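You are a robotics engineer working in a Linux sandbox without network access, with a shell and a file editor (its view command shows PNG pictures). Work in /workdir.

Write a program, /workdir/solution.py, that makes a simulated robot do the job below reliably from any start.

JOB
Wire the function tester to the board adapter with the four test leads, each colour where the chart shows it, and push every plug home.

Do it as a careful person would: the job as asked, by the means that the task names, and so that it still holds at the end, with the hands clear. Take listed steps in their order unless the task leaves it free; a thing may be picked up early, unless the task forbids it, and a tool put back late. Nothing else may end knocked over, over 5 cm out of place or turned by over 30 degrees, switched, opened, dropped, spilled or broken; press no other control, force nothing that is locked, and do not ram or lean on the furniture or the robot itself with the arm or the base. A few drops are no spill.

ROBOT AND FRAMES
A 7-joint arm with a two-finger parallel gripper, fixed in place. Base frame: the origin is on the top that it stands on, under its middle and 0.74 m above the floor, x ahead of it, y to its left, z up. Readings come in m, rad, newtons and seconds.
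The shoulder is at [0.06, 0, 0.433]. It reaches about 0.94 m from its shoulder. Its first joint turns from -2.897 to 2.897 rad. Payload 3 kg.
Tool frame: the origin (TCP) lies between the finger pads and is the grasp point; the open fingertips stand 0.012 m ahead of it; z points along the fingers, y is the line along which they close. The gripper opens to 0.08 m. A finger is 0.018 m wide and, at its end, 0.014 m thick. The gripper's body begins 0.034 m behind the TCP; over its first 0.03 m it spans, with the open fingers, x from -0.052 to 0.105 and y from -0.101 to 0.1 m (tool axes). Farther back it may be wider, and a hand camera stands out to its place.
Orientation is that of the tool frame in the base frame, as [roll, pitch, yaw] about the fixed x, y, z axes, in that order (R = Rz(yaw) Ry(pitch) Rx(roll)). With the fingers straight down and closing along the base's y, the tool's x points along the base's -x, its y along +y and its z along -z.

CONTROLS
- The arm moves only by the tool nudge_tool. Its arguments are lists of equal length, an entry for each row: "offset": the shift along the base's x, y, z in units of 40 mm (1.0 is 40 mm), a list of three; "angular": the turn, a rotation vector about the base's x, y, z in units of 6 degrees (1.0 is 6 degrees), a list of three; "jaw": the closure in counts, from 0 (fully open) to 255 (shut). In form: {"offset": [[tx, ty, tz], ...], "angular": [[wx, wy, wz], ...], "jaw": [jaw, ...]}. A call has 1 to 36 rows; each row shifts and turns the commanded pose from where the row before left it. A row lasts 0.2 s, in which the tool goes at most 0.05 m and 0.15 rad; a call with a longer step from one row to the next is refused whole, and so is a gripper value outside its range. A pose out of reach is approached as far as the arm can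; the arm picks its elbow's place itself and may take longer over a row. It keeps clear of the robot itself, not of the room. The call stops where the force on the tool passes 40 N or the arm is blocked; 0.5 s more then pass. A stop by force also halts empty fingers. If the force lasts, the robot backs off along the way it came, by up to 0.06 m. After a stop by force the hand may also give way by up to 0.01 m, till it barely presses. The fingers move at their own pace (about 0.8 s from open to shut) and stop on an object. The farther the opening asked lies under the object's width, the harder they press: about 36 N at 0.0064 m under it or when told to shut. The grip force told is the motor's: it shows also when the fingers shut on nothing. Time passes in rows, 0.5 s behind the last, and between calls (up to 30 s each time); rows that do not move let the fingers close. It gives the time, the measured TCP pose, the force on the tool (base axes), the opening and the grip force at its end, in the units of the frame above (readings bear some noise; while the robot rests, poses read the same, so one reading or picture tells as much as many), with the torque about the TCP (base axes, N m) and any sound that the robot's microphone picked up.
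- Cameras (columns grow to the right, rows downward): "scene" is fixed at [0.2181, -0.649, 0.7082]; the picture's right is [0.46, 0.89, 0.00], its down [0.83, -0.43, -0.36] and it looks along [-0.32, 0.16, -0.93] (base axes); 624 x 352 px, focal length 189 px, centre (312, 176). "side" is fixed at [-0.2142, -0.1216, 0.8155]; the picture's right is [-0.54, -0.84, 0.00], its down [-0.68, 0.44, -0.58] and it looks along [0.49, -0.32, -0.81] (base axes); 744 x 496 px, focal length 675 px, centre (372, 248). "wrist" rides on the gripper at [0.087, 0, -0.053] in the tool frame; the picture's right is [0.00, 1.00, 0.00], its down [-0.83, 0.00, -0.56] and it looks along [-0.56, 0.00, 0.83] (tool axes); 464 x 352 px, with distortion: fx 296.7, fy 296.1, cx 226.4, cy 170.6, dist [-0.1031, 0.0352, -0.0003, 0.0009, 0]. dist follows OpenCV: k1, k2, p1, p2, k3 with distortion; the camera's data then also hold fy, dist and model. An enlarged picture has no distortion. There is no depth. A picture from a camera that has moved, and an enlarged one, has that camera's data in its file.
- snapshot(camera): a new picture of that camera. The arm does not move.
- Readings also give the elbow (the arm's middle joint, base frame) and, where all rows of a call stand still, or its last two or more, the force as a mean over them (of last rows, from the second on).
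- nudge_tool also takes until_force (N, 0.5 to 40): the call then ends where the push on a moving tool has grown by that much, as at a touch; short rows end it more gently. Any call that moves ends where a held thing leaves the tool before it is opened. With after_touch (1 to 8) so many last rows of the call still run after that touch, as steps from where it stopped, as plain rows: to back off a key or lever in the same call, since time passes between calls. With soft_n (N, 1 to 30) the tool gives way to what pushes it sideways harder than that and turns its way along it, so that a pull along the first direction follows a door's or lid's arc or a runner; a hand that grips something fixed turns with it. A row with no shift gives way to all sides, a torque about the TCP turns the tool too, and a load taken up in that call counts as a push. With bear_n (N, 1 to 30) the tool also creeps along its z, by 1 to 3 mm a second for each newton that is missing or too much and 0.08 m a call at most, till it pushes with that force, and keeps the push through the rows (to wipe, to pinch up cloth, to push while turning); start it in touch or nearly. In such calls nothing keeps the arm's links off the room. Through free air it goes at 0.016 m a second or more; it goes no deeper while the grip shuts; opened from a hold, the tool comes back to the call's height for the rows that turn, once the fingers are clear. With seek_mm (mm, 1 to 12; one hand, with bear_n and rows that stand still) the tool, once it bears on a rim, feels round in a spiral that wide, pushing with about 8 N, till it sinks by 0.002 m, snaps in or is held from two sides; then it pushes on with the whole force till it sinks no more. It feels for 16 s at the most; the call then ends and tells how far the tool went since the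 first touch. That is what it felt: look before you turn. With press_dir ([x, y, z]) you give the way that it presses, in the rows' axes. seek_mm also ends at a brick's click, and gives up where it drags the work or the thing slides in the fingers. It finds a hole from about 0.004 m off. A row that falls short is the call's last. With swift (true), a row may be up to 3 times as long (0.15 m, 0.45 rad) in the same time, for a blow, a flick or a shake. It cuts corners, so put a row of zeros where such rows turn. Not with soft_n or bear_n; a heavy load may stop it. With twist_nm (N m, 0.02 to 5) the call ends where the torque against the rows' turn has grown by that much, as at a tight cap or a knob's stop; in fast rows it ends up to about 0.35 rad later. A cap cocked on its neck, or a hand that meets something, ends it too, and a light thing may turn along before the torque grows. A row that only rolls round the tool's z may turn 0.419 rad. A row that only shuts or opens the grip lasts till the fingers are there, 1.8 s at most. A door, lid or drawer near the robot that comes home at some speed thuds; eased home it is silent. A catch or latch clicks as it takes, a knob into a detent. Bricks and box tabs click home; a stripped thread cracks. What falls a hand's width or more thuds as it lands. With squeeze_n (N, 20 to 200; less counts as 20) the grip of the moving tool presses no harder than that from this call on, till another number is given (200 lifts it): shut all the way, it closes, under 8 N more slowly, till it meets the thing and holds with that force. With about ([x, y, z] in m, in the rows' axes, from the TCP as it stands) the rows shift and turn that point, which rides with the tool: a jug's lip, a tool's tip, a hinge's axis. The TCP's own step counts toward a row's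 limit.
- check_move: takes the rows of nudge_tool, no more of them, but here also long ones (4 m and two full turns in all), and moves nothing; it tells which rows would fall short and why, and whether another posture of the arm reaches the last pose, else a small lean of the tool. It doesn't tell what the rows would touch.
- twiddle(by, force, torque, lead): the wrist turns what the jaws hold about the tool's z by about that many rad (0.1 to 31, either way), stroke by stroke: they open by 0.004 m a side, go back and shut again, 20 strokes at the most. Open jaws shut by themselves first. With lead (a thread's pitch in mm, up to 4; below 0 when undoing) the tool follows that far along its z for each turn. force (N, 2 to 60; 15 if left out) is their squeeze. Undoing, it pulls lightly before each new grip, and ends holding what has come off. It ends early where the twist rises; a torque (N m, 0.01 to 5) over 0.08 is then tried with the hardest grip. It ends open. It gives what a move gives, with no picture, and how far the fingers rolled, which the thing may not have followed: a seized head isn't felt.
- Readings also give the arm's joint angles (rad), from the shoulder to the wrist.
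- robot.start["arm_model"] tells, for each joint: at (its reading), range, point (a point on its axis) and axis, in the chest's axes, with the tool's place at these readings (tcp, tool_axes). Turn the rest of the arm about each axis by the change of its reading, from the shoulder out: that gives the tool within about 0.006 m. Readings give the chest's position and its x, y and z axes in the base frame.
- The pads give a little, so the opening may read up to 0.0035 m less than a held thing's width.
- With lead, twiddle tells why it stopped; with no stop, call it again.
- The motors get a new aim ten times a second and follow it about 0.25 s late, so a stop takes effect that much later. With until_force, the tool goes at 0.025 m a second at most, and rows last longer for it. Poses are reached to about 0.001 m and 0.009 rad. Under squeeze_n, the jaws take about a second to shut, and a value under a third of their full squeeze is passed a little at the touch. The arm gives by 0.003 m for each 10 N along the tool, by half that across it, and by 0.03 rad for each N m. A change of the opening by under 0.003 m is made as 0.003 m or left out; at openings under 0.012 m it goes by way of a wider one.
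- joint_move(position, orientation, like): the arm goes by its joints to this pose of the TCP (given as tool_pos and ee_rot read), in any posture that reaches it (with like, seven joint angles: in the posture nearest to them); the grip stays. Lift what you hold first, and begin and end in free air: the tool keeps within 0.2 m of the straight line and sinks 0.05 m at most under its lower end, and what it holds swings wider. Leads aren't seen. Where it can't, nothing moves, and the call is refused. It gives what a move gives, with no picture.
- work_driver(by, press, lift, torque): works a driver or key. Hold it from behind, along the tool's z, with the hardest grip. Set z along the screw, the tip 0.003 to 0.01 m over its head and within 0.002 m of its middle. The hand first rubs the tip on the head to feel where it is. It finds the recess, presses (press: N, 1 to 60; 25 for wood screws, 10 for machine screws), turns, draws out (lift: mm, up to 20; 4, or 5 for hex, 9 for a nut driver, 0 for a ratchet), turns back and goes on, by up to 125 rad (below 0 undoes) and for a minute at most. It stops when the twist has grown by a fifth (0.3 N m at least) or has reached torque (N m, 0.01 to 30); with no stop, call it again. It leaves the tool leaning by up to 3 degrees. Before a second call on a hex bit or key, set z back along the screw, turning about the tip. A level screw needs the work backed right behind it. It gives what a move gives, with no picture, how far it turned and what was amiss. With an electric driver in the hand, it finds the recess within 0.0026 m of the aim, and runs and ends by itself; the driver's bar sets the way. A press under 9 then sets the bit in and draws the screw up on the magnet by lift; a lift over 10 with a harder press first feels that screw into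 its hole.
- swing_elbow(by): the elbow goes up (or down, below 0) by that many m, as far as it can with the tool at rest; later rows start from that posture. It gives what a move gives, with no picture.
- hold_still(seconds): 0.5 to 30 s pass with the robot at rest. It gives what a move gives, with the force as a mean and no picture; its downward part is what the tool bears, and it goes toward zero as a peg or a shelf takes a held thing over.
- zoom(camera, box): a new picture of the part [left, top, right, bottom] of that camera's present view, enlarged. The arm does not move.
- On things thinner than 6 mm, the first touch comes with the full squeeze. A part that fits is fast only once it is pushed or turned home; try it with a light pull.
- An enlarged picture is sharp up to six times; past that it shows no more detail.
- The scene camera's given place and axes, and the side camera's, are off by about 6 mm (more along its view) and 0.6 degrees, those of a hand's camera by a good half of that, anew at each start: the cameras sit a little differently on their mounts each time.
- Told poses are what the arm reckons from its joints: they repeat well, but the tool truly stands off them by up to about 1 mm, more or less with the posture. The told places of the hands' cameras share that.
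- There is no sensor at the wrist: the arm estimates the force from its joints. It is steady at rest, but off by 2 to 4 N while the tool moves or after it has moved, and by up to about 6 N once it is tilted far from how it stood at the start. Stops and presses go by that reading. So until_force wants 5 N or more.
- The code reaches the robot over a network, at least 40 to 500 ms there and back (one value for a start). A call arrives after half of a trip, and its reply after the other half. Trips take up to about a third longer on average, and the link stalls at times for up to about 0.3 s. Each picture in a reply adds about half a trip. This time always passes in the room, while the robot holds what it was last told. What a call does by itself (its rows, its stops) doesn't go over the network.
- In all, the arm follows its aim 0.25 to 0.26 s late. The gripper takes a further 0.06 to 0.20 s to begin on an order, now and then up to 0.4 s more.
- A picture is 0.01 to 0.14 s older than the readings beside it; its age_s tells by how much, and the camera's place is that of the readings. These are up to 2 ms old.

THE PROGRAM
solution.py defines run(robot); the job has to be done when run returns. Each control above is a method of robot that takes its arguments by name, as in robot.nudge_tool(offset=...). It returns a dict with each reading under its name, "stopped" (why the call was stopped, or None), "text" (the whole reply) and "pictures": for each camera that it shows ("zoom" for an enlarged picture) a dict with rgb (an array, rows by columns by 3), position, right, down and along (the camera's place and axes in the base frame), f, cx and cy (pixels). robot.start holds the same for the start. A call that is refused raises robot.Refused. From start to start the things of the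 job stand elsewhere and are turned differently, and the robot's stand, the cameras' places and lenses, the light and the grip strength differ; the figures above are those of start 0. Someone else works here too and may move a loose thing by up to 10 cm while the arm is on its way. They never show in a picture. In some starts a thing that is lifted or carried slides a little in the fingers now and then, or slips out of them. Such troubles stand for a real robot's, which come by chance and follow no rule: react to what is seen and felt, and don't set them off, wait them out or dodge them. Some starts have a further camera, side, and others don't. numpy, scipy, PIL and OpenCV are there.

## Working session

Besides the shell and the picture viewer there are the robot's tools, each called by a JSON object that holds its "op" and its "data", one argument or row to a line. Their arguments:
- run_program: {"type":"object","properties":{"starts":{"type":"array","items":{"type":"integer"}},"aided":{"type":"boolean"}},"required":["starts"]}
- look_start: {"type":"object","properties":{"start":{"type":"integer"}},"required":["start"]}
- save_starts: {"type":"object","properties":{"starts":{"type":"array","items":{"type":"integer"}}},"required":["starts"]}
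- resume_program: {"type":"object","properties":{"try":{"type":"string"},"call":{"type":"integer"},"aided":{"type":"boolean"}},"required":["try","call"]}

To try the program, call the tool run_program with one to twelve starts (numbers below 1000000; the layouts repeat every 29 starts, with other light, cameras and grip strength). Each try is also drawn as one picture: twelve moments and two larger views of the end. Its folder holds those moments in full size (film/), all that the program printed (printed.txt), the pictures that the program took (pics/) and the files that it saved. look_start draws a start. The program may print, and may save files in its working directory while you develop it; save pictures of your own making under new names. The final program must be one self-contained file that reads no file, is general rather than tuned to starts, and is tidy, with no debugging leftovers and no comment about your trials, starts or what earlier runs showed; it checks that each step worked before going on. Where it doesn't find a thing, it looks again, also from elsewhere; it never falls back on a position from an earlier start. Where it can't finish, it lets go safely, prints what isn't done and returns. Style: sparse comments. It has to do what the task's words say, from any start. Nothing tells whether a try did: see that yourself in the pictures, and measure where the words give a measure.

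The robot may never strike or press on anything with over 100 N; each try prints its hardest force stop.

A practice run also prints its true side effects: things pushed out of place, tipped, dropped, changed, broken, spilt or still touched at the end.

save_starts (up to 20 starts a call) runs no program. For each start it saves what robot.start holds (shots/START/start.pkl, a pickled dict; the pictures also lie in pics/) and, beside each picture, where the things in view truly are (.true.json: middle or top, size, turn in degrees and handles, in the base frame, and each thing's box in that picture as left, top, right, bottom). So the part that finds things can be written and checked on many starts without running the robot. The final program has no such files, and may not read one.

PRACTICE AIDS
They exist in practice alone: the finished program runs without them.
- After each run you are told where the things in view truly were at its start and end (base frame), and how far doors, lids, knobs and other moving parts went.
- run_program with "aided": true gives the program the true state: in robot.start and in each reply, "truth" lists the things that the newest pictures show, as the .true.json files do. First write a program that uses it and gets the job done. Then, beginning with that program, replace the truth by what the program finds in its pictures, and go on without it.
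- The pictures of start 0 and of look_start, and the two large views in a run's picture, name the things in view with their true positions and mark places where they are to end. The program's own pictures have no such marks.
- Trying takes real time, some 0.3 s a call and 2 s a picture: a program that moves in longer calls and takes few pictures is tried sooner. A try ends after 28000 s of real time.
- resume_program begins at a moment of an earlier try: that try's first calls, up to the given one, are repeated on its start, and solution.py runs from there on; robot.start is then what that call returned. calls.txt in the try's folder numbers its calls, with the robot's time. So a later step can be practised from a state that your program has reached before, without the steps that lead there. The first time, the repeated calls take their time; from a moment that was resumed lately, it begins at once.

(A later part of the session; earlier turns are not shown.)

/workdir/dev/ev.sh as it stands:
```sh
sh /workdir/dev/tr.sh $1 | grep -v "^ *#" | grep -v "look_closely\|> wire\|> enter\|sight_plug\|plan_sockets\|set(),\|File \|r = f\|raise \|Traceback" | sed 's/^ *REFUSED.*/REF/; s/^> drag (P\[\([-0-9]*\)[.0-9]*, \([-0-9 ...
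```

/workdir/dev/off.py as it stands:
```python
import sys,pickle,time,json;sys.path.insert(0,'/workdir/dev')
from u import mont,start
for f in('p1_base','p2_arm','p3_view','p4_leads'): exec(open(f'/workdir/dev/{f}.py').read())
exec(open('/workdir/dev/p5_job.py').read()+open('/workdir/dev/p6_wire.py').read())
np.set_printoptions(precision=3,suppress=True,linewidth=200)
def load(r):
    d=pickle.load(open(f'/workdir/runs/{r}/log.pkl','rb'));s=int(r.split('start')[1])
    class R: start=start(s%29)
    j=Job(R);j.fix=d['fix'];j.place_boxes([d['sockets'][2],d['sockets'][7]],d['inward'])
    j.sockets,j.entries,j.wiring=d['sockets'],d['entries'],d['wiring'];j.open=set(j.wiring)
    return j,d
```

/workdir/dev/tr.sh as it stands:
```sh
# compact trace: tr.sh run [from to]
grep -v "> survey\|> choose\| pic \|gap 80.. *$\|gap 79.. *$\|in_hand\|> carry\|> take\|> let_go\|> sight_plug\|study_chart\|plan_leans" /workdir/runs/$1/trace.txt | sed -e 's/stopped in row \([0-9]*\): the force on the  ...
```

```bash
cd /workdir/runs; for s in 144 157 177; do echo "== $s"; cut -c1-170 034_start$s/trace.txt | grep -v "^ *plan\|^ *cost" | head -90; done | head -230
```

```text
== 144
> wire 
> plan_sockets 
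{0:0.3,1:0,3:0,4:0,5:0,6:0,8:0,9:0} {0: set(), 1: set(), 3: set(), 4: set(), 5: set(), 6: set(), 8: set(), 9: set()}
> survey 
     #37 t41 nudge  [ 295.5 -410.1  387.4] F [-1.   0.  -0.6] gap 79.9  
  MAP 1 
> look_closely 
  < look_closely P[278.6, -253.6, 6.5]
> drag (P[185.2, -423.8, 13.2],[-0.0, -0.05, 0.0],0,[-1.39, 0.503, 0.061, 2.511, -0.225, 0.132, -1.999])
  CLEARING x
     #50 t63 nudge  [ 295.6 -242.5  160. ] F [ 1.3  0.8 -1. ] gap 20.4  
     #53 t67 nudge  [ 184.8 -424.    28. ] F [-0.2  1.1  0.1] gap 20.4  
     #54 t70 nudge {'until_force': 8} [ 185.3 -423.8   13.5] F [-0.1 -0.4 -0.5] gap 20.4  
     #55 t71 nudge  [ 185.4 -423.8   13.4] F [-0.1 -0.3 -0.5] gap 3.0  
     #57 t72 nudge {'until_force': 7} [ 185.3 -423.8   19.9] F [-1.3  1.1 -1.9] gap 3.0  
     #59 t75 nudge {'until_force': 7} [ 185.4 -473.8   19. ] F [0.2 1.1 0.9] gap 3.0  
> let_go 
     #60 t76 nudge  [ 185.4 -473.7   18.9] F [0.3 1.1 0.9] gap 20.0  
     #61 t78 nudge  [ 185.7 -473.3  104.2] F [-0.9 -0.2 -1.4] gap 20.0  
> survey 
     #62 t79 nudge  [ 185.3 -473.3  103.9] F [-1.2  0.  -1.3] gap 79.5  
  MAP 2 
> look_closely 
  < look_closely P[278.6, -253.6, 6.5]
> connect (4,(P[278.6, -253.6, 6.5],0,P[-32.5, 0.0, 20.3],0.024,0,0,0),[-0.804, 0.418, -0.111, 2.631, 1.078, 0.378, -2.93])
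  > take 
       #75 t98 nudge  [ 296.  -242.2  159.6] F [ 0.4 -0.2 -1.8] gap 24.1  
    > sight_plug (blue,P[278.6, -253.6, 6.5],(0.004,0.004,0,0,0,0.1),0.07)
         pic 20
      < sight_plug (P[276.9, -252.3, 6.5],0.9638)
       #81 t106 nudge  [ 256.1 -282.8   41.3] F [ 0.3 -0.8 -0.8] gap 24.1  
       #82 t108 nudge {'until_force': 8} [ 256.4 -282.9   15.7] F [-0.6  0.2 -0.5] gap 24.1  
       #83 t110 nudge  [ 256.4 -283.    15.9] F [-0.5  0.2 -0.3] gap 12.2  
       #84 t110 nudge {'until_force': 12} [ 256.7 -283.4   23.9] F [ 0.1 -0.4 -1.9] gap 12.2  
       #85 t114 nudge {'until_force': 12} [ 256.9 -283.2   81.9] F [-0.1 -1.5 -1.3] gap 12.2  
  > carry 
  > in_hand 
    > sight_plug (blue,P[273.2, -355.7, 57.8],(0.003,0.001,0.003,0,0.1,0),0.04)
         pic 21
      < sight_plug (P[273.6, -355.4, 58.0],0.9906)
    < in_hand P[-32.9, 0.0, 20.0]
  > carry 
  > enter 
       #95 t124 nudge {'until_force': 10} [ 309.5 -319.7   45.2] F [-0.4 -0.5  0.1] gap 12.2  
       #96 t125 nudge {'until_force': 8} [ 316.5 -312.6   44.8] F [-0.5 -0.5 -0.1] gap 12.2  
       #97 t128 nudge {'until_force': 7} [ 322.7 -306.1   45.3] F [-1.4 -1.8 -1.3] gap 12.2 stopped in row 12: the force on the tool changed by as much as was ask 
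       #98 t133 nudge {'until_force': 20.73743374763683} [ 329.4 -299.5   45.1] F [ 0.4 -2.2 -1.5] gap 12.2 stopped in row 21: the force on the tool changed by as much as
> let_go 
     #99 t135 nudge  [ 329.4 -299.5   45.1] F [ 1.1 -0.8  0.1] gap 20.4  
     #100 t136 nudge  [ 310.7 -317.2  126.2] F [ 0.3  0.8 -1.5] gap 20.4  
> survey 
     #101 t138 nudge  [ 310.8 -317.3  125.9] F [ 0.   0.7 -1.5] gap 79.9  
  MAP 3 
> look_closely 
  < look_closely P[320.5, -348.5, 6.5]
> drag (P[286.0, -575.8, 13.2],[0.071, 0.071, 0.0],0,[-1.253, 0.772, 0.053, 1.888, -0.08, 0.484, -1.842])
  CLEARING x
     #114 t159 nudge  [ 341.4 -344.5  160.2] F [ 0.9 -0.3 -1.3] gap 20.4  
     #117 t163 nudge  [ 285.9 -576.4   28.6] F [-0.6  0.7  0.5] gap 20.4  
     #118 t166 nudge {'until_force': 8} [ 285.6 -575.5   12.9] F [ 0.3 -0.8 -1.2] gap 20.4  
     #119 t167 nudge  [ 285.9 -576.1   13.4] F [ 0.  -0.8 -0.2] gap 2.6  
     #121 t168 nudge {'until_force': 7} [ 286.2 -576.4   19.6] F [-0.5  0.2 -1.8] gap 2.6  
     #123 t172 nudge {'until_force': 7} [ 355.7 -505.8   19.4] F [ 0.4 -1.1 -0.4] gap 2.6  
> let_go 
     #124 t174 nudge  [ 355.7 -505.8   19.2] F [ 0.4 -1.1 -0.2] gap 20.7  
     #125 t176 nudge  [ 354.6 -506.2  104.5] F [-1.3  0.4 -0.8] gap 20.7  
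> survey 
     #126 t177 nudge  [ 354.8 -506.1  104.4] F [-1.3  0.4 -0.8] gap 79.9  
  MAP 4 
> look_closely 
  < look_closely P[320.5, -348.5, 6.5]
> connect (9,(P[320.5, -348.5, 6.5],0,P[-32.5, 0.0, 20.3],0.024,0,0,0),[-1.209, 0.545, 0.158, 2.352, 0.369, 0.456, -2.548])
  > take 
       #139 t195 nudge  [ 342.7 -343.1  159.8] F [ 0.3 -1.3  0.4] gap 24.1  
    > sight_plug (blue,P[320.5, -348.5, 6.5],(0.004,0.004,0,0,0,0.1),0.07)
         pic 30
      < sight_plug (P[320.0, -350.8, 6.5],0.9664)
       #144 t201 nudge  [ 304.3 -384.1   41.1] F [-0.6  0.4 -1.4] gap 24.1  
       #145 t203 nudge {'until_force': 8} [ 304.  -383.9   16. ] F [-0.3 -0.6 -0.4] gap 24.1  
       #146 t204 nudge  [ 304.  -383.8   16.1] F [-0.4 -0.4 -0.2] gap 12.2  
       #147 t205 nudge {'until_force': 12} [ 304.3 -384.    24.2] F [0.1 0.5 0. ] gap 12.2  
       #148 t208 nudge {'until_force': 12} [ 304.  -383.5   81.6] F [ 1.   1.3 -2.1] gap 12.2  
  > carry 
  > in_hand 
    > sight_plug (blue,P[464.1, -547.0, 58.6],(0.003,0.001,0.003,0,0.1,0),0.04)
         pic 31
      < sight_plug (P[464.2, -546.7, 58.5],0.9882)
    < in_hand P[-32.7, 0.0, 20.3]
  > carry 
  > enter 
== 157
> wire 
> plan_sockets 
{0:0.3,1:0,3:0,4:0,5:0,6:0,8:0,9:0} {0: set(), 1: set(), 3: set(), 4: set(), 5: set(), 6: set(), 8: set(), 9: set()}
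> survey 
     #37 t54 nudge  [ 296.9 -410.7  388.1] F [-1.3 -2.6 -1.2] gap 80.1  
  MAP 1 
> look_closely 
  < look_closely P[216.0, -310.6, 6.5]
> connect (4,(P[216.0, -310.6, 6.5],0,P[-31.7, 0.0, 22.6],0.024,0,0,0),[-0.63, 0.477, -0.497, 2.605, 1.364, 0.533, -2.937])
  > take 
       #50 t78 nudge  [ 219.7 -290.7  160.5] F [-1.8  0.  -0.5] gap 24.5  
    > sight_plug (blue,P[216.0, -310.6, 6.5],(0.004,0.004,0,0,0,0.1),0.07)
         pic 16
      < sight_plug (P[213.3, -308.8, 6.5],0.9446)
       #55 t88 nudge  [ 182.7 -328.5   43.7] F [-1.  -1.7  0.6] gap 24.5  
       #56 t90 nudge {'until_force': 8} [ 182.7 -328.7   18.4] F [-1.3 -3.5 -0.1] gap 24.5  
       #57 t91 nudge  [ 182.6 -328.7   18.5] F [-1.2 -3.2 -0.1] gap 12.2  
       #58 t92 nudge {'until_force': 12} [ 182.7 -328.2   26.3] F [-3.  -2.1 -2. ] gap 12.2  
       #59 t96 nudge {'until_force': 12} [ 181.9 -328.4   84.3] F [-0.1 -1.6  0.1] gap 12.2  
  > carry 
  > in_hand 
    > sight_plug (blue,P[272.7, -356.5, 56.1],(0.003,0.001,0.003,0,0.1,0),0.04)
         pic 17
      < sight_plug (P[273.8, -356.1, 55.8],0.9855)
    < in_hand P[-32.9, 0.0, 22.6]
  > carry 
  > enter 
       #69 t109 nudge {'until_force': 10} [ 309.  -320.6   48.1] F [-0.5 -0.6 -0.6] gap 12.2  
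       #70 t111 nudge {'until_force': 8} [ 316.8 -313.1   48.6] F [ 0.1 -3.4 -1.6] gap 12.2  
       #71 t114 nudge {'until_force': 7} [ 325.3 -304.    47.6] F [ 1.2 -0.5 -0.3] gap 12.2 stopped in row 13: the force on the tool changed by as much as was ask 
       #72 t120 nudge {'until_force': 23.0} [ 330.9 -298.4   48. ] F [-1.6 -1.6 -1.2] gap 12.2 stopped in row 22: the force on the tool changed by as much as was ask ['he
> let_go 
     #73 t121 nudge  [ 330.8 -298.4   48. ] F [-0.4 -2.8 -1.1] gap 20.2  
     #74 t123 nudge  [ 314.1 -316.6  129.8] F [-3.  -1.6  0.1] gap 20.2  
> survey 
     #75 t125 nudge  [ 314.1 -316.6  129.4] F [-3.2 -1.7  0.2] gap 80.1  
  MAP 2 
> look_closely 
  < look_closely P[266.9, -426.6, 6.5]
> drag (P[173.7, -301.8, 13.2],[0.046, -0.019, 0.0],0,[-1.202, 0.421, -0.186, 2.803, -0.782, -0.108, -1.789])
  CLEARING x
     #88 t153 nudge  [ 286.2 -416.5  160.2] F [ 0.4 -1.3  0.1] gap 20.1  
     #91 t158 nudge  [ 174.3 -301.3   28. ] F [ 0.8 -1.4  0.8] gap 20.1  
     #92 t161 nudge {'until_force': 8} [ 174.2 -301.8   13.1] F [-0.5 -1.1  0. ] gap 20.1  
     #93 t162 nudge  [ 174.2 -301.8   13.1] F [-0.7 -1.   0.3] gap 2.7  
     #95 t164 nudge {'until_force': 7} [ 174.1 -301.6   19.4] F [ 0.4 -2.6  0.1] gap 2.7  
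     #97 t167 nudge {'until_force': 7} [ 219.9 -321.    18.9] F [-0.9 -1.2 -0.5] gap 2.7  
> let_go 
     #98 t168 nudge  [ 219.8 -320.8   19.3] F [-0.7 -1.5 -1.3] gap 19.7  
     #99 t170 nudge  [ 219.7 -320.9  104.9] F [ 0.6 -1.3 -0.8] gap 19.7  
> survey 
     #100 t172 nudge  [ 219.7 -320.9  104.6] F [ 0.8 -1.5 -0.9] gap 80.1  
  MAP 3 
> look_closely 
  < look_closely P[266.9, -426.6, 6.5]
> connect (0,(P[266.9, -426.6, 6.5],0,P[-32.5, 0.0, 20.3],0.024,0,0,0),[-0.909, 0.638, -0.287, 2.165, 0.697, 0.67, -2.824])
  > take 
       #113 t195 nudge  [ 287.  -416.7  159.7] F [-0.8 -1.3  1.2] gap 24.5  
    > sight_plug (red,P[266.9, -426.6, 6.5],(0.004,0.004,0,0,0,0.1),0.07)
         pic 26
      < sight_plug (P[266.4, -424.4, 6.5],0.9687)
       #118 t203 nudge  [ 248.4 -456.8   41.6] F [-2.6 -2.1 -0.3] gap 24.5  
       #119 t206 nudge {'until_force': 8} [ 248.1 -456.9   16.3] F [ 0.1 -2.1 -0.4] gap 24.5  
       #120 t207 nudge  [ 248.1 -456.8   16.1] F [ 0.2 -2.3 -0.2] gap 12.4  
       #121 t208 nudge {'until_force': 12} [ 247.9 -456.5   24.6] F [-2.5 -1.1 -0.1] gap 12.4  
       #122 t211 nudge {'until_force': 12} [ 248.5 -456.6   81.5] F [-0.8 -1.2  0. ] gap 12.4  
  > carry 
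  > in_hand 
    > sight_plug (red,P[160.4, -243.0, 58.8],(0.003,0.001,0.003,0,0.1,0),0.04)
         pic 27
      < sight_plug (P[160.6, -243.2, 59.0],0.9897)
    < in_hand P[-32.4, 0.0, 20.1]
  > carry 
  > enter 
       #132 t227 nudge {'until_force': 10} [ 198.4 -208.4   44.8] F [ 0.2 -1.3 -0.1] gap 12.4  
       #133 t228 nudge {'until_force': 8} [ 205.6 -200.8   44.7] F [-0.2 -1.9 -1.4] gap 12.4  
       #134 t231 nudge {'until_force': 7} [ 210.6 -196.5   44.1] F [-1.5 -3.  -1.1] gap 12.4 stopped in row 9: the force on the tool changed by as much as was aske 
       #135 t232 nudge  [ 208.7 -199.2   45.1] F [-1.7 -1.2  0.6] gap 12.4  
       #136 t236 nudge {'seek_mm': 5} [ 219.2 -188.2   45.1] F [-1.8 -1.8 -2.5] gap 12.4 stopped in row 5: it sank and bears again, or is held from two sides;  ['the tool
> let_go 
     #137 t238 nudge  [ 219.2 -188.2   45.1] F [-1.1 -1.1 -2.2] gap 20.4  
     #138 t240 nudge  [ 218.4 -221.8  122.8] F [-0.7 -2.5 -1.1] gap 20.4  
> survey 
     #139 t242 nudge  [ 218.4 -221.9  122.6] F [-0.8 -2.5 -1.1] gap 79.7  
  MAP 4 
> look_closely 
  < look_closely P[373.8, -502.6, 6.5]
> connect (6,(P[373.8, -502.6, 6.5],0,P[-32.5, 0.0, 20.3],0.024,0,0,0),[-1.406, 0.713, 0.327, 2.175, 0.33, 0.121, -1.322])
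  > take 
       #152 t266 nudge  [ 379.  -458.6  160.1] F [-0.2  0.6  1.8] gap 24.1  
== 177
> wire 
> plan_sockets 
{0:0.3,1:0,3:0,4:0,5:0,6:0,8:0,9:0} {0: set(), 1: set(), 3: set(), 4: set(), 5: set(), 6: set(), 8: set(), 9: set()}
> survey 
     #37 t56 nudge  [ 297.4 -409.6  387.7] F [0.7 1.3 0.7] gap 80.2  
  MAP 1 
> look_closely 
  < look_closely P[295.1, -435.9, 6.5]
> connect (6,(P[295.1, -435.9, 6.5],0,P[-32.5, 0.0, 20.3],0.024,0,0,0),[-1.253, 0.654, 0.083, 2.092, 0.255, 0.636, -2.627])
  > take 
       #50 t80 nudge  [ 320.6 -432.1  160. ] F [-1.2 -0.1 -0.2] gap 24.3  
    > sight_plug (red,P[295.1, -435.9, 6.5],(0.004,0.004,0,0,0,0.1),0.07)
         pic 16
      < sight_plug (P[293.1, -436.4, 6.5],0.9638)
       #55 t88 nudge  [ 281.2 -471.3   41.4] F [-1.   1.7  0.3] gap 24.3  
       #56 t90 nudge {'until_force': 8} [ 281.4 -471.4   16.3] F [0.4 0.1 0.8] gap 24.3  
       #57 t91 nudge  [ 281.4 -471.4   16.5] F [0.2 0.3 0.8] gap 12.2  
       #58 t93 nudge {'until_force': 12} [ 281.4 -471.4   24. ] F [-0.2  0.8 -0.4] gap 12.2  
       #59 t96 nudge {'until_force': 12} [ 281.4 -471.6   81.7] F [-1.   1.9 -0.7] gap 12.2  
  > carry 
  > in_hand 
    > sight_plug (red,P[380.9, -460.8, 58.9],(0.003,0.001,0.003,0,0.1,0),0.04)
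         pic 17
      < sight_plug (P[380.8, -460.0, 57.7],0.9645)
    < in_hand P[-33.2, 0.0, 21.3]
  > carry 
  > enter 
       #69 t111 nudge {'until_force': 10} [ 416.4 -425.3   47. ] F [0.1 1.8 1.1] gap 12.2  
       #70 t112 nudge {'until_force': 8} [ 424.  -417.8   46.8] F [-0.1  0.8  1.1] gap 12.2  
       #71 t115 nudge {'until_force': 7} [ 427.6 -413.    45.9] F [-0.2 -0.8 -3. ] gap 12.2 stopped in row 10: the force on the tool changed by as much as was ask 
       #72 t116 nudge  [ 425.8 -415.8   46.9] F [0.3 0.2 0.6] gap 12.2  
       #73 t120 nudge {'seek_mm': 5} [ 436.7 -404.5   46.8] F [-0.2  0.9  0.7] gap 12.2 stopped in row 5: it sank and bears again, or is held from two sides;  ['the tool 
> let_go 
     #74 t122 nudge  [ 436.7 -404.5   46.7] F [1.1 1.3 0.6] gap 20.1  
     #75 t124 nudge  [ 419.9 -420.9  127.8] F [0.2 1.6 0.4] gap 20.1  
> survey 
     #76 t126 nudge  [ 420.5 -421.6  128.4] F [0.3 1.5 0.7] gap 80.2  
  MAP 2 
> look_closely 
  < look_closely P[247.2, -332.7, 6.5]
> connect (8,(P[247.2, -332.7, 6.5],0,P[-32.5, 0.0, 20.3],0.024,0,0,0),[-1.49, 0.475, 0.289, 2.561, 0.516, 0.288, -2.515])
  > take 
       #89 t149 nudge  [ 258.4 -321.4  159.4] F [-1.9 -0.6  1. ] gap 23.9  
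    > sight_plug (black,P[247.2, -332.7, 6.5],(0.004,0.004,0,0,0,0.1),0.07)
         pic 22
      < sight_plug (P[244.1, -333.5, 6.5],0.9316)
       #94 t157 nudge  [ 219.5 -360.    40.8] F [0.4 0.6 2. ] gap 23.9  
```

```bash
cd /workdir/dev; for s in 144 157 177 156 136 170; do echo "== $s"; sh ev.sh 034_start$s | sed 's/depths.*//' | paste -sd'|' | cut -c1-2200; done
```

```text
== 144
| 1 drag 185,-423 by -0.0,-0.05 0 CLEARING x | 2 con4 278,-253 0 | 3 drag 286,-575 by 0.071,0.071 0 CLEARING x | 4 con9 320,-348 0 | 5 con1 210,-190 0 | 6 drag 355,-506 by 0.05,0.0 0 CLEARING x | 7 con6 354,-411 0 | 8 con0 241,-358 0 h20.3 0.024,0,0.04,0 | 9 con3 468,-464 0 h20.3 0.024,0,-0.03,0 | 10 con5 438,-636 0 h20.3 0.024,0,-0.03,0 | 11 con8 111,-144 0 ! no way was found for the plug | 12 con8 111,-144 0 ! no way was found for the plug | 13 drag 74,-216 by -0.054,-0.129 0 | 14 con8 15,-236 0 
== 157
| 1 con4 216,-310 0 h22.6 0.024,0,0,0 | 2 drag 173,-301 by 0.046,-0.019 0 CLEARING x | 3 con0 266,-426 0 | 4 con6 373,-502 0 | 5 con3 468,-522 0 | 6 con9 158,-218 0 ! no way was found for the plug | 7 con9 153,-210 0 | 8 con8 193,-349 0 h20.3 0.024,0,0,3 | 9 con5 539,-625 0 h20.3 0.024,0,-0.03,0 | 10 drag 252,-387 by -0.0,-0.03 0 | 11 con1 283,-287 0 h22.6 0.018,0,-0.03,2.5 ! the plug does not lie where it was seen | 12 con1 283,-287 0 h22.6 0.018,0,-0.03,2.5 ! the plug does not lie where it was seen | 13 UNPLUG3 365,-686 | 14 con1 284,-274 0 | 15 con3 345,-651 0 h20.3 0.024,0,-0.03,0 
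== 177
| 1 con6 295,-435 0 | 2 con8 247,-332 0 | 3 con4 224,-276 0 h20.3 0.024,0,0.04,0 | 4 con1 133,-337 0 h20.3 0.024,0,0.04,0 | 5 drag 369,-561 by -0.129,-0.054 0 | 6 con0 282,-537 0 h22.6 0.018,0,0.04,2.5 | 7 con3 400,-568 0 | 8 con9 313,-339 0 h20.3 0.024,0,0.04,0 ! the hand was stopped on its way | 9 con9 317,-331 0 h20.3 0.024,0,0.04,0 ! the hand was stopped on its way | 10 UNPLUG1 119,-471 | 11 drag 284,-460 by -0.0,-0.14 0 CLEARING x | 12 con9 336,-464 0 | 13 drag 252,-492 by -0.021,-0.021 0 ! the cable was not caught | 14 drag 194,-441 by 0.099,-0.099 0 | 15 con5 315,-358 0 h22.6 0.018,0,0.04,2.5 | 16 drag 197,-517 by -0.046,0.019 0 CLEARING x | 17 con3 236,-414 0 h22.6 0.018,0,0.04,2.5 | 18 missing > unplug (3,P[36.8, -362.0],yellow) | 19 con3 61,-367 0 | 20 con1 112,-430 0 
== 156
| 1 drag 347,-517 by 0.0,0.05 0 CLEARING x | 2 drag 286,-620 by 0.053,-0.053 0 CLEARING x | 3 drag 363,-508 by 0.0,0.03 0 CLEARING x | 4 con8 241,-389 0 | 5 con9 325,-318 0 | 6 con4 228,-247 0 | 7 con1 130,-329 0 | 8 drag 324,-671 by -0.069,0.029 0 | 9 con3 312,-536 0 h20.3 0.024,0,-0.03,0 | 10 con0 374,-382 0 | 11 con5 442,-586 0 h20.3 0.024,0,-0.03,0 | 12 UNPLUG8 291,-590 | 13 UNPLUG5 380,-629 | 14 UNPLUG9 -47,-277 | 15 drag 327,-419 by -0.053,-0.053 0 | 16 con6 385,-476 0 | 17 con9 -27,-286 0 | 18 con5 386,-622 0 h20.3 0.024,0,-0.03,0 | 19 con8 308,-607 0 
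== 136
| 1 drag 126,-314 by -0.069,-0.029 0 CLEARING x | 2 con0 192,-401 0 h22.6 0.024,0,0,0 | 3 con6 314,-453 0 h22.6 0.024,0,0,0 | 4 con3 370,-466 0 | 5 con5 499,-507 0 | 6 con9 341,-316 0 | 7 con8 116,-235 0 | 8 con1 118,-283 0 | 9 UNPLUG1 111,-405 | 10 UNPLUG0 87,-309 | 11 drag 257,-280 by -0.071,-0.071 0 | 12 con4 184,-268 0 | 13 con0 83,-250 0 h20.3 0.024,0,0.04,0 | 14 con1 116,-396 0 
== 170
| 1 con6 308,-443 0 | 2 con8 287,-266 0 | 3 drag 214,-286 by 0.141,-0.141 0 CLEARING x | 4 drag 360,-403 by -0.1,0.0 0 CLEARING x | 5 con1 182,-276 0 | 6 drag 202,-404 by -0.129,-0.054 0 CLEARING x | 7 drag 253,-596 by 0.185,0.077 0 CLEARING x | 8 con4 206,-385 0 | 9 con0 295,-338 -0.2 h20.3 0.024,0,0,3 | 10 con3 495,-564 0 | 11 con5 468,-654 0 | 12 con9 420,-406 0 h22.6 0.018,0,0,5.5 ! the fingers did not get round the plug | 13 con9 420,-406 0 h22.6 0.018,0,0,5.5 ! the fingers did not get round the plug | 14 UNPLUG5 -80,-289 | 15 drag 237,-484 by -0.035,0.035 0 | 16 con9 400,-427 0 h22.6 0.018,0,0,2.5 | 17 con5 -1,-287 0 
```

```bash
cd /workdir/runs; for s in 144 157; do echo "== $s"; grep -B16 -A16 "no way was" 034_start$s/trace.txt | cut -c1-170; done | head -120
```

```text
== 144
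     #381 t547 nudge  [ 394.1 -390.2  130.2] F [-0.5  1.5 -1.2] gap 79.9  
  MAP 11 
> look_closely 
  < look_closely P[111.4, -144.7, 6.5]
> connect (8,(P[111.4, -144.7, 6.5],0,P[-32.5, 0.0, 20.3],0.024,0,0,0),[-1.339, 0.593, -0.437, 2.739, -2.015, -0.351, -0.885])
  > take 
       #394 t564 nudge  [ 148.2 -226.8  152. ] F [-0.9  0.5 -0.9] gap 24.4  
    > sight_plug (black,P[111.4, -144.7, 6.5],(0.004,0.004,0,0,0,0.1),0.07)
         pic 70
      < sight_plug (P[109.1, -147.6, 6.5],0.9316)
       #399 t569 nudge  [  93.5 -179.4   41.1] F [ 0.7 -0.3 -0.5] gap 24.4  
       #400 t571 nudge {'until_force': 8} [  94.3 -179.4   16.4] F [-1.3  0.5  0. ] gap 24.4  
       #401 t572 nudge  [  94.2 -179.4   16.4] F [-1.2  0.5  0. ] gap 12.2  
       #402 t573 nudge {'until_force': 12} [  94.3 -179.5   23.8] F [ 0.9  1.  -0.7] gap 12.2  
       #403 t576 nudge {'until_force': 12} [  93.8 -179.3   81.7] F [-0.3  0.9 -1.9] gap 12.2  
  > carry 
       ! no way was found for the plug [-1.365  0.621 -0.426  2.744 -1.929 -0.34  -0.984]
> let_go 
     #404 t578 nudge  [  93.8 -179.4   81.6] F [-0.2  1.  -1.8] gap 12.2  
  > carry 
     #406 t582 nudge {'until_force': 8} [  94.5 -179.5   17.4] F [-0.7  0.7  0.2] gap 12.2  
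     #407 t584 nudge  [  94.6 -179.4   17.4] F [-0.6  0.7  0.3] gap 20.4  
     #408 t586 nudge  [  84.2 -201.9   98.3] F [-0.4  0.7 -2. ] gap 20.4  
> survey 
     #409 t587 nudge  [  84.3 -201.9   98. ] F [-0.3  0.9 -1.6] gap 79.9  
  MAP 12 
> look_closely 
  < look_closely P[111.4, -144.7, 6.5]
> connect (8,(P[111.4, -144.7, 6.5],0,P[-32.5, 0.0, 20.3],0.024,0,0,0),[-1.247, 0.611, -0.522, 2.762, -1.913, -0.395, -0.982])
  > take 
       #425 t610 nudge  [ 148.  -227.2  152. ] F [ 0.5 -0.4 -1.5] gap 23.7  
    > sight_plug (black,P[111.4, -144.7, 6.5],(0.004,0.004,0,0,0,0.1),0.07)
         pic 75
      < sight_plug (P[109.8, -147.5, 6.5],0.9277)
       #430 t616 nudge  [  94.2 -179.6   41.6] F [ 0.2  2.  -0.8] gap 23.7  
       #431 t618 nudge {'until_force': 8} [  93.6 -179.9   16.1] F [ 0.2  0.9 -1.3] gap 23.7  
       #432 t619 nudge  [  93.6 -179.9   16.1] F [ 0.2  0.8 -1.4] gap 12.2  
       #433 t620 nudge {'until_force': 12} [  93.9 -179.6   24.4] F [-0.8 -0.7 -1.6] gap 12.2  
       #434 t623 nudge {'until_force': 12} [  93.8 -179.8   81.8] F [ 0.8  0.1 -2.2] gap 12.2  
  > carry 
       ! no way was found for the plug [-1.332  0.632 -0.461  2.752 -1.88  -0.365 -1.014]
> let_go 
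     #435 t625 nudge  [  94.1 -179.3   81.9] F [-0.4  0.1 -2.7] gap 12.2  
  > carry 
     #437 t629 nudge {'until_force': 8} [  94.  -179.7   17.5] F [-1.6  0.1 -0.8] gap 12.2  
     #438 t630 nudge  [  94.  -179.7   17.5] F [-1.5  0.  -0.7] gap 20.4  
     #439 t632 nudge  [  82.9 -203.2   98.1] F [ 0.5 -0.7 -1.4] gap 20.4  
> survey 
     #440 t634 nudge  [  83.  -203.1   97.8] F [ 0.6 -0.3 -1.5] gap 79.9  
  MAP 13 
> look_closely 
  < look_closely P[110.0, -146.1, 6.5]
> drag (P[74.8, -216.7, 13.2],[-0.054, -0.129, 0.0],0,[-2.22, 0.434, 0.321, 2.821, -2.182, 0.162, -0.799])
     #456 t665 nudge  [ 147.  -227.9  152.1] F [-1.5  0.5 -2.9] gap 19.6  
     #459 t669 nudge  [  75.5 -216.8   28.1] F [-1.2 -0.1 -0.7] gap 19.6  
     #460 t672 nudge {'until_force': 8} [  75.3 -216.9   13.2] F [0.5 0.3 0.5] gap 19.6  
     #461 t673 nudge  [  75.3 -216.9   13.2] F [0.6 0.2 0.6] gap 2.6  
== 157
     #216 t379 nudge  [ 284.  -289.3  126.3] F [-1.3 -3.1 -1.1] gap 79.7  
  MAP 6 
> look_closely 
  < look_closely P[158.0, -218.7, 6.5]
> connect (9,(P[158.0, -218.7, 6.5],0,P[-32.5, 0.0, 20.3],0.024,0,0,0),[-1.752, 0.579, -0.043, 2.63, -2.082, -0.279, -0.24])
  > take 
       #229 t403 nudge  [ 182.8 -252.   156.9] F [1.1 0.  0.7] gap 24.1  
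    > sight_plug (blue,P[158.0, -218.7, 6.5],(0.004,0.004,0,0,0,0.1),0.07)
         pic 44
      < sight_plug (P[154.7, -218.6, 6.5],0.9533)
       #234 t410 nudge  [ 124.6 -237.2   41.2] F [-0.6 -1.5  0.2] gap 24.1  
       #235 t413 nudge {'until_force': 8} [ 124.  -237.3   16.3] F [-1.5 -3.  -1.4] gap 24.1  
       #236 t414 nudge  [ 123.9 -237.4   16.3] F [-0.6 -1.4 -1. ] gap 12.2  
       #237 t415 nudge {'until_force': 12} [ 124.2 -237.3   24.4] F [ 0.  -1.2 -1.3] gap 12.2  
       #238 t418 nudge {'until_force': 12} [ 124.2 -237.3   81.9] F [-1.4 -3.5 -1. ] gap 12.2  
  > carry 
       ! no way was found for the plug [-1.712  0.611 -0.087  2.627 -2.004 -0.288 -0.356]
> let_go 
     #239 t420 nudge  [ 124.1 -237.2   82.4] F [-1.5 -2.1 -1.9] gap 12.2  
  > carry 
     #241 t425 nudge {'until_force': 8} [ 124.3 -237.7   17.5] F [-1.6 -3.5  0.5] gap 12.2  
     #242 t427 nudge  [ 124.3 -237.7   17.6] F [-1.8 -3.6  0.5] gap 20.2  
     #243 t429 nudge  [ 103.7 -251.7   98.3] F [ 0.3 -2.4 -1.4] gap 20.2  
> survey 
     #244 t431 nudge  [ 103.7 -251.6   97.9] F [-0.3 -1.  -1.4] gap 80.1  
  MAP 7 
> look_closely 
  < look_closely P[153.5, -210.0, 6.5]
> connect (9,(P[153.5, -210.0, 6.5],0,P[-32.5, 0.0, 20.3],0.024,0,0,0),[-2.527, 0.595, 0.59, 2.858, -1.311, 0.19, -1.343])
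  > take 
       #258 t457 nudge  [ 185.6 -246.7  157. ] F [ 0.8 -1.2 -1.4] gap 24.5  
    > sight_plug (blue,P[153.5, -210.0, 6.5],(0.004,0.004,0,0,0,0.1),0.07)
         pic 49
```

```bash
cd /workdir/dev; cat h.py; echo ------; cat t14.py; cat ed.py
```

```text
exec(open('/workdir/dev/off.py').read())
def at_map(j,d,n,close=True):
    g=[e for e in d['log'] if e['stack'][-1:]==['survey'] and e['n']==n-1]
    j.open=set(g[0]['open']);j.depths={s:PIN for s in set(j.wiring)-j.open}
    if close: g+=[e for e in d['log'] if e['stack'][-1:]==['look_closely'] and e['n']==n]
    b=Bench(j.origin,j.inward,{j.wiring[s] for s in set(j.wiring)-j.open})
    for e in g: b.add(View(e['picture'],e['fix']),[*STAND,*j.boxes,*j.seated(),*finger_blocks(Pose(*e['tool']),.08)])
    loose={c:b.plugs(c,len(j.open_for(c))) for c in COLOURS}
    for c,plugs in loose.items():
        if len(plugs)==len(j.open_for(c))-1: plugs+=filter(None,[b.far_end(c,(plugs+j.anchors(c))[0])])
    b.pins=np.reshape([(p.p,front_of(p)) for ps in loose.values() for p in ps],(-1,3))
    return b,loose
------
exec(open('/workdir/dev/h.py').read())
if __name__=='__main__' and len(sys.argv)>2:
  j,d=load(sys.argv[1]);j.plan_sockets()
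  un=lambda p:np.round([(p-j.origin)@j.along,(p-j.origin)@j.inward],3).tolist()
  sd=lambda D:D and f'{D.cost:.1f} at {un(D.grip.p)} by {un(D.shift+j.origin)}'
  for n in map(int,sys.argv[2:]):
    b,loose=at_map(j,d,n);print('map',n,j.open)
    M=j.plan_moves(b,loose);seen=set();best=np.inf
    for C,m in M:
        if id(m.plug) in seen or C>best: continue
        seen.add(id(m.plug));c=j.wiring[m.socket];G=j.from_edge(m.plug.p)>0 and j.plan_grasp(b,c,m.plug)
        s=f'  {c} {un(m.plug.p)} ->{m.socket} cost {C:.2f} grasp {G and [round(float(x),4) for x in G if np.isscalar(x)]}'
        s+=f' route {j.arm.route(taking(Grasp(m.plug,0,nominal_grip(LOW_GRIP),.024,0,0,0)))[1]:.1f}'
        P=G and j.plan_pickup(b,G,m.socket); s+=f' pickup {P and np.round(P[1:],2)}'
        if P:
            best=min(best,C+P.risk);j.cleared=Counter();t=time.time();D=j.plan_clearing(b,loose,m);s+=f' CLEAR {sd(D)}'
        if not P or P.risk:
            D=j.plan_drag(b,c,m.plug,but(loose[c],m.plug));s+=f' drag {sd(D)}'
            if D: best=min(best,C+.7*D.cost)
        print(s)
def sub(f,*pairs):
    s=open('/workdir/dev/'+f).read()
    for a,b in zip(pairs[::2],pairs[1::2]):
        assert s.count(a)==1,(f,s.count(a),a)
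        s=s.replace(a,b)
    open('/workdir/dev/'+f,'w').write(s)
def between(f,a,b,new):
    s=open('/workdir/dev/'+f).read()
    i=s.index(a);j=s.index(b,i) if b else len(s)
    open('/workdir/dev/'+f,'w').write(s[:i]+new+s[j:])
```

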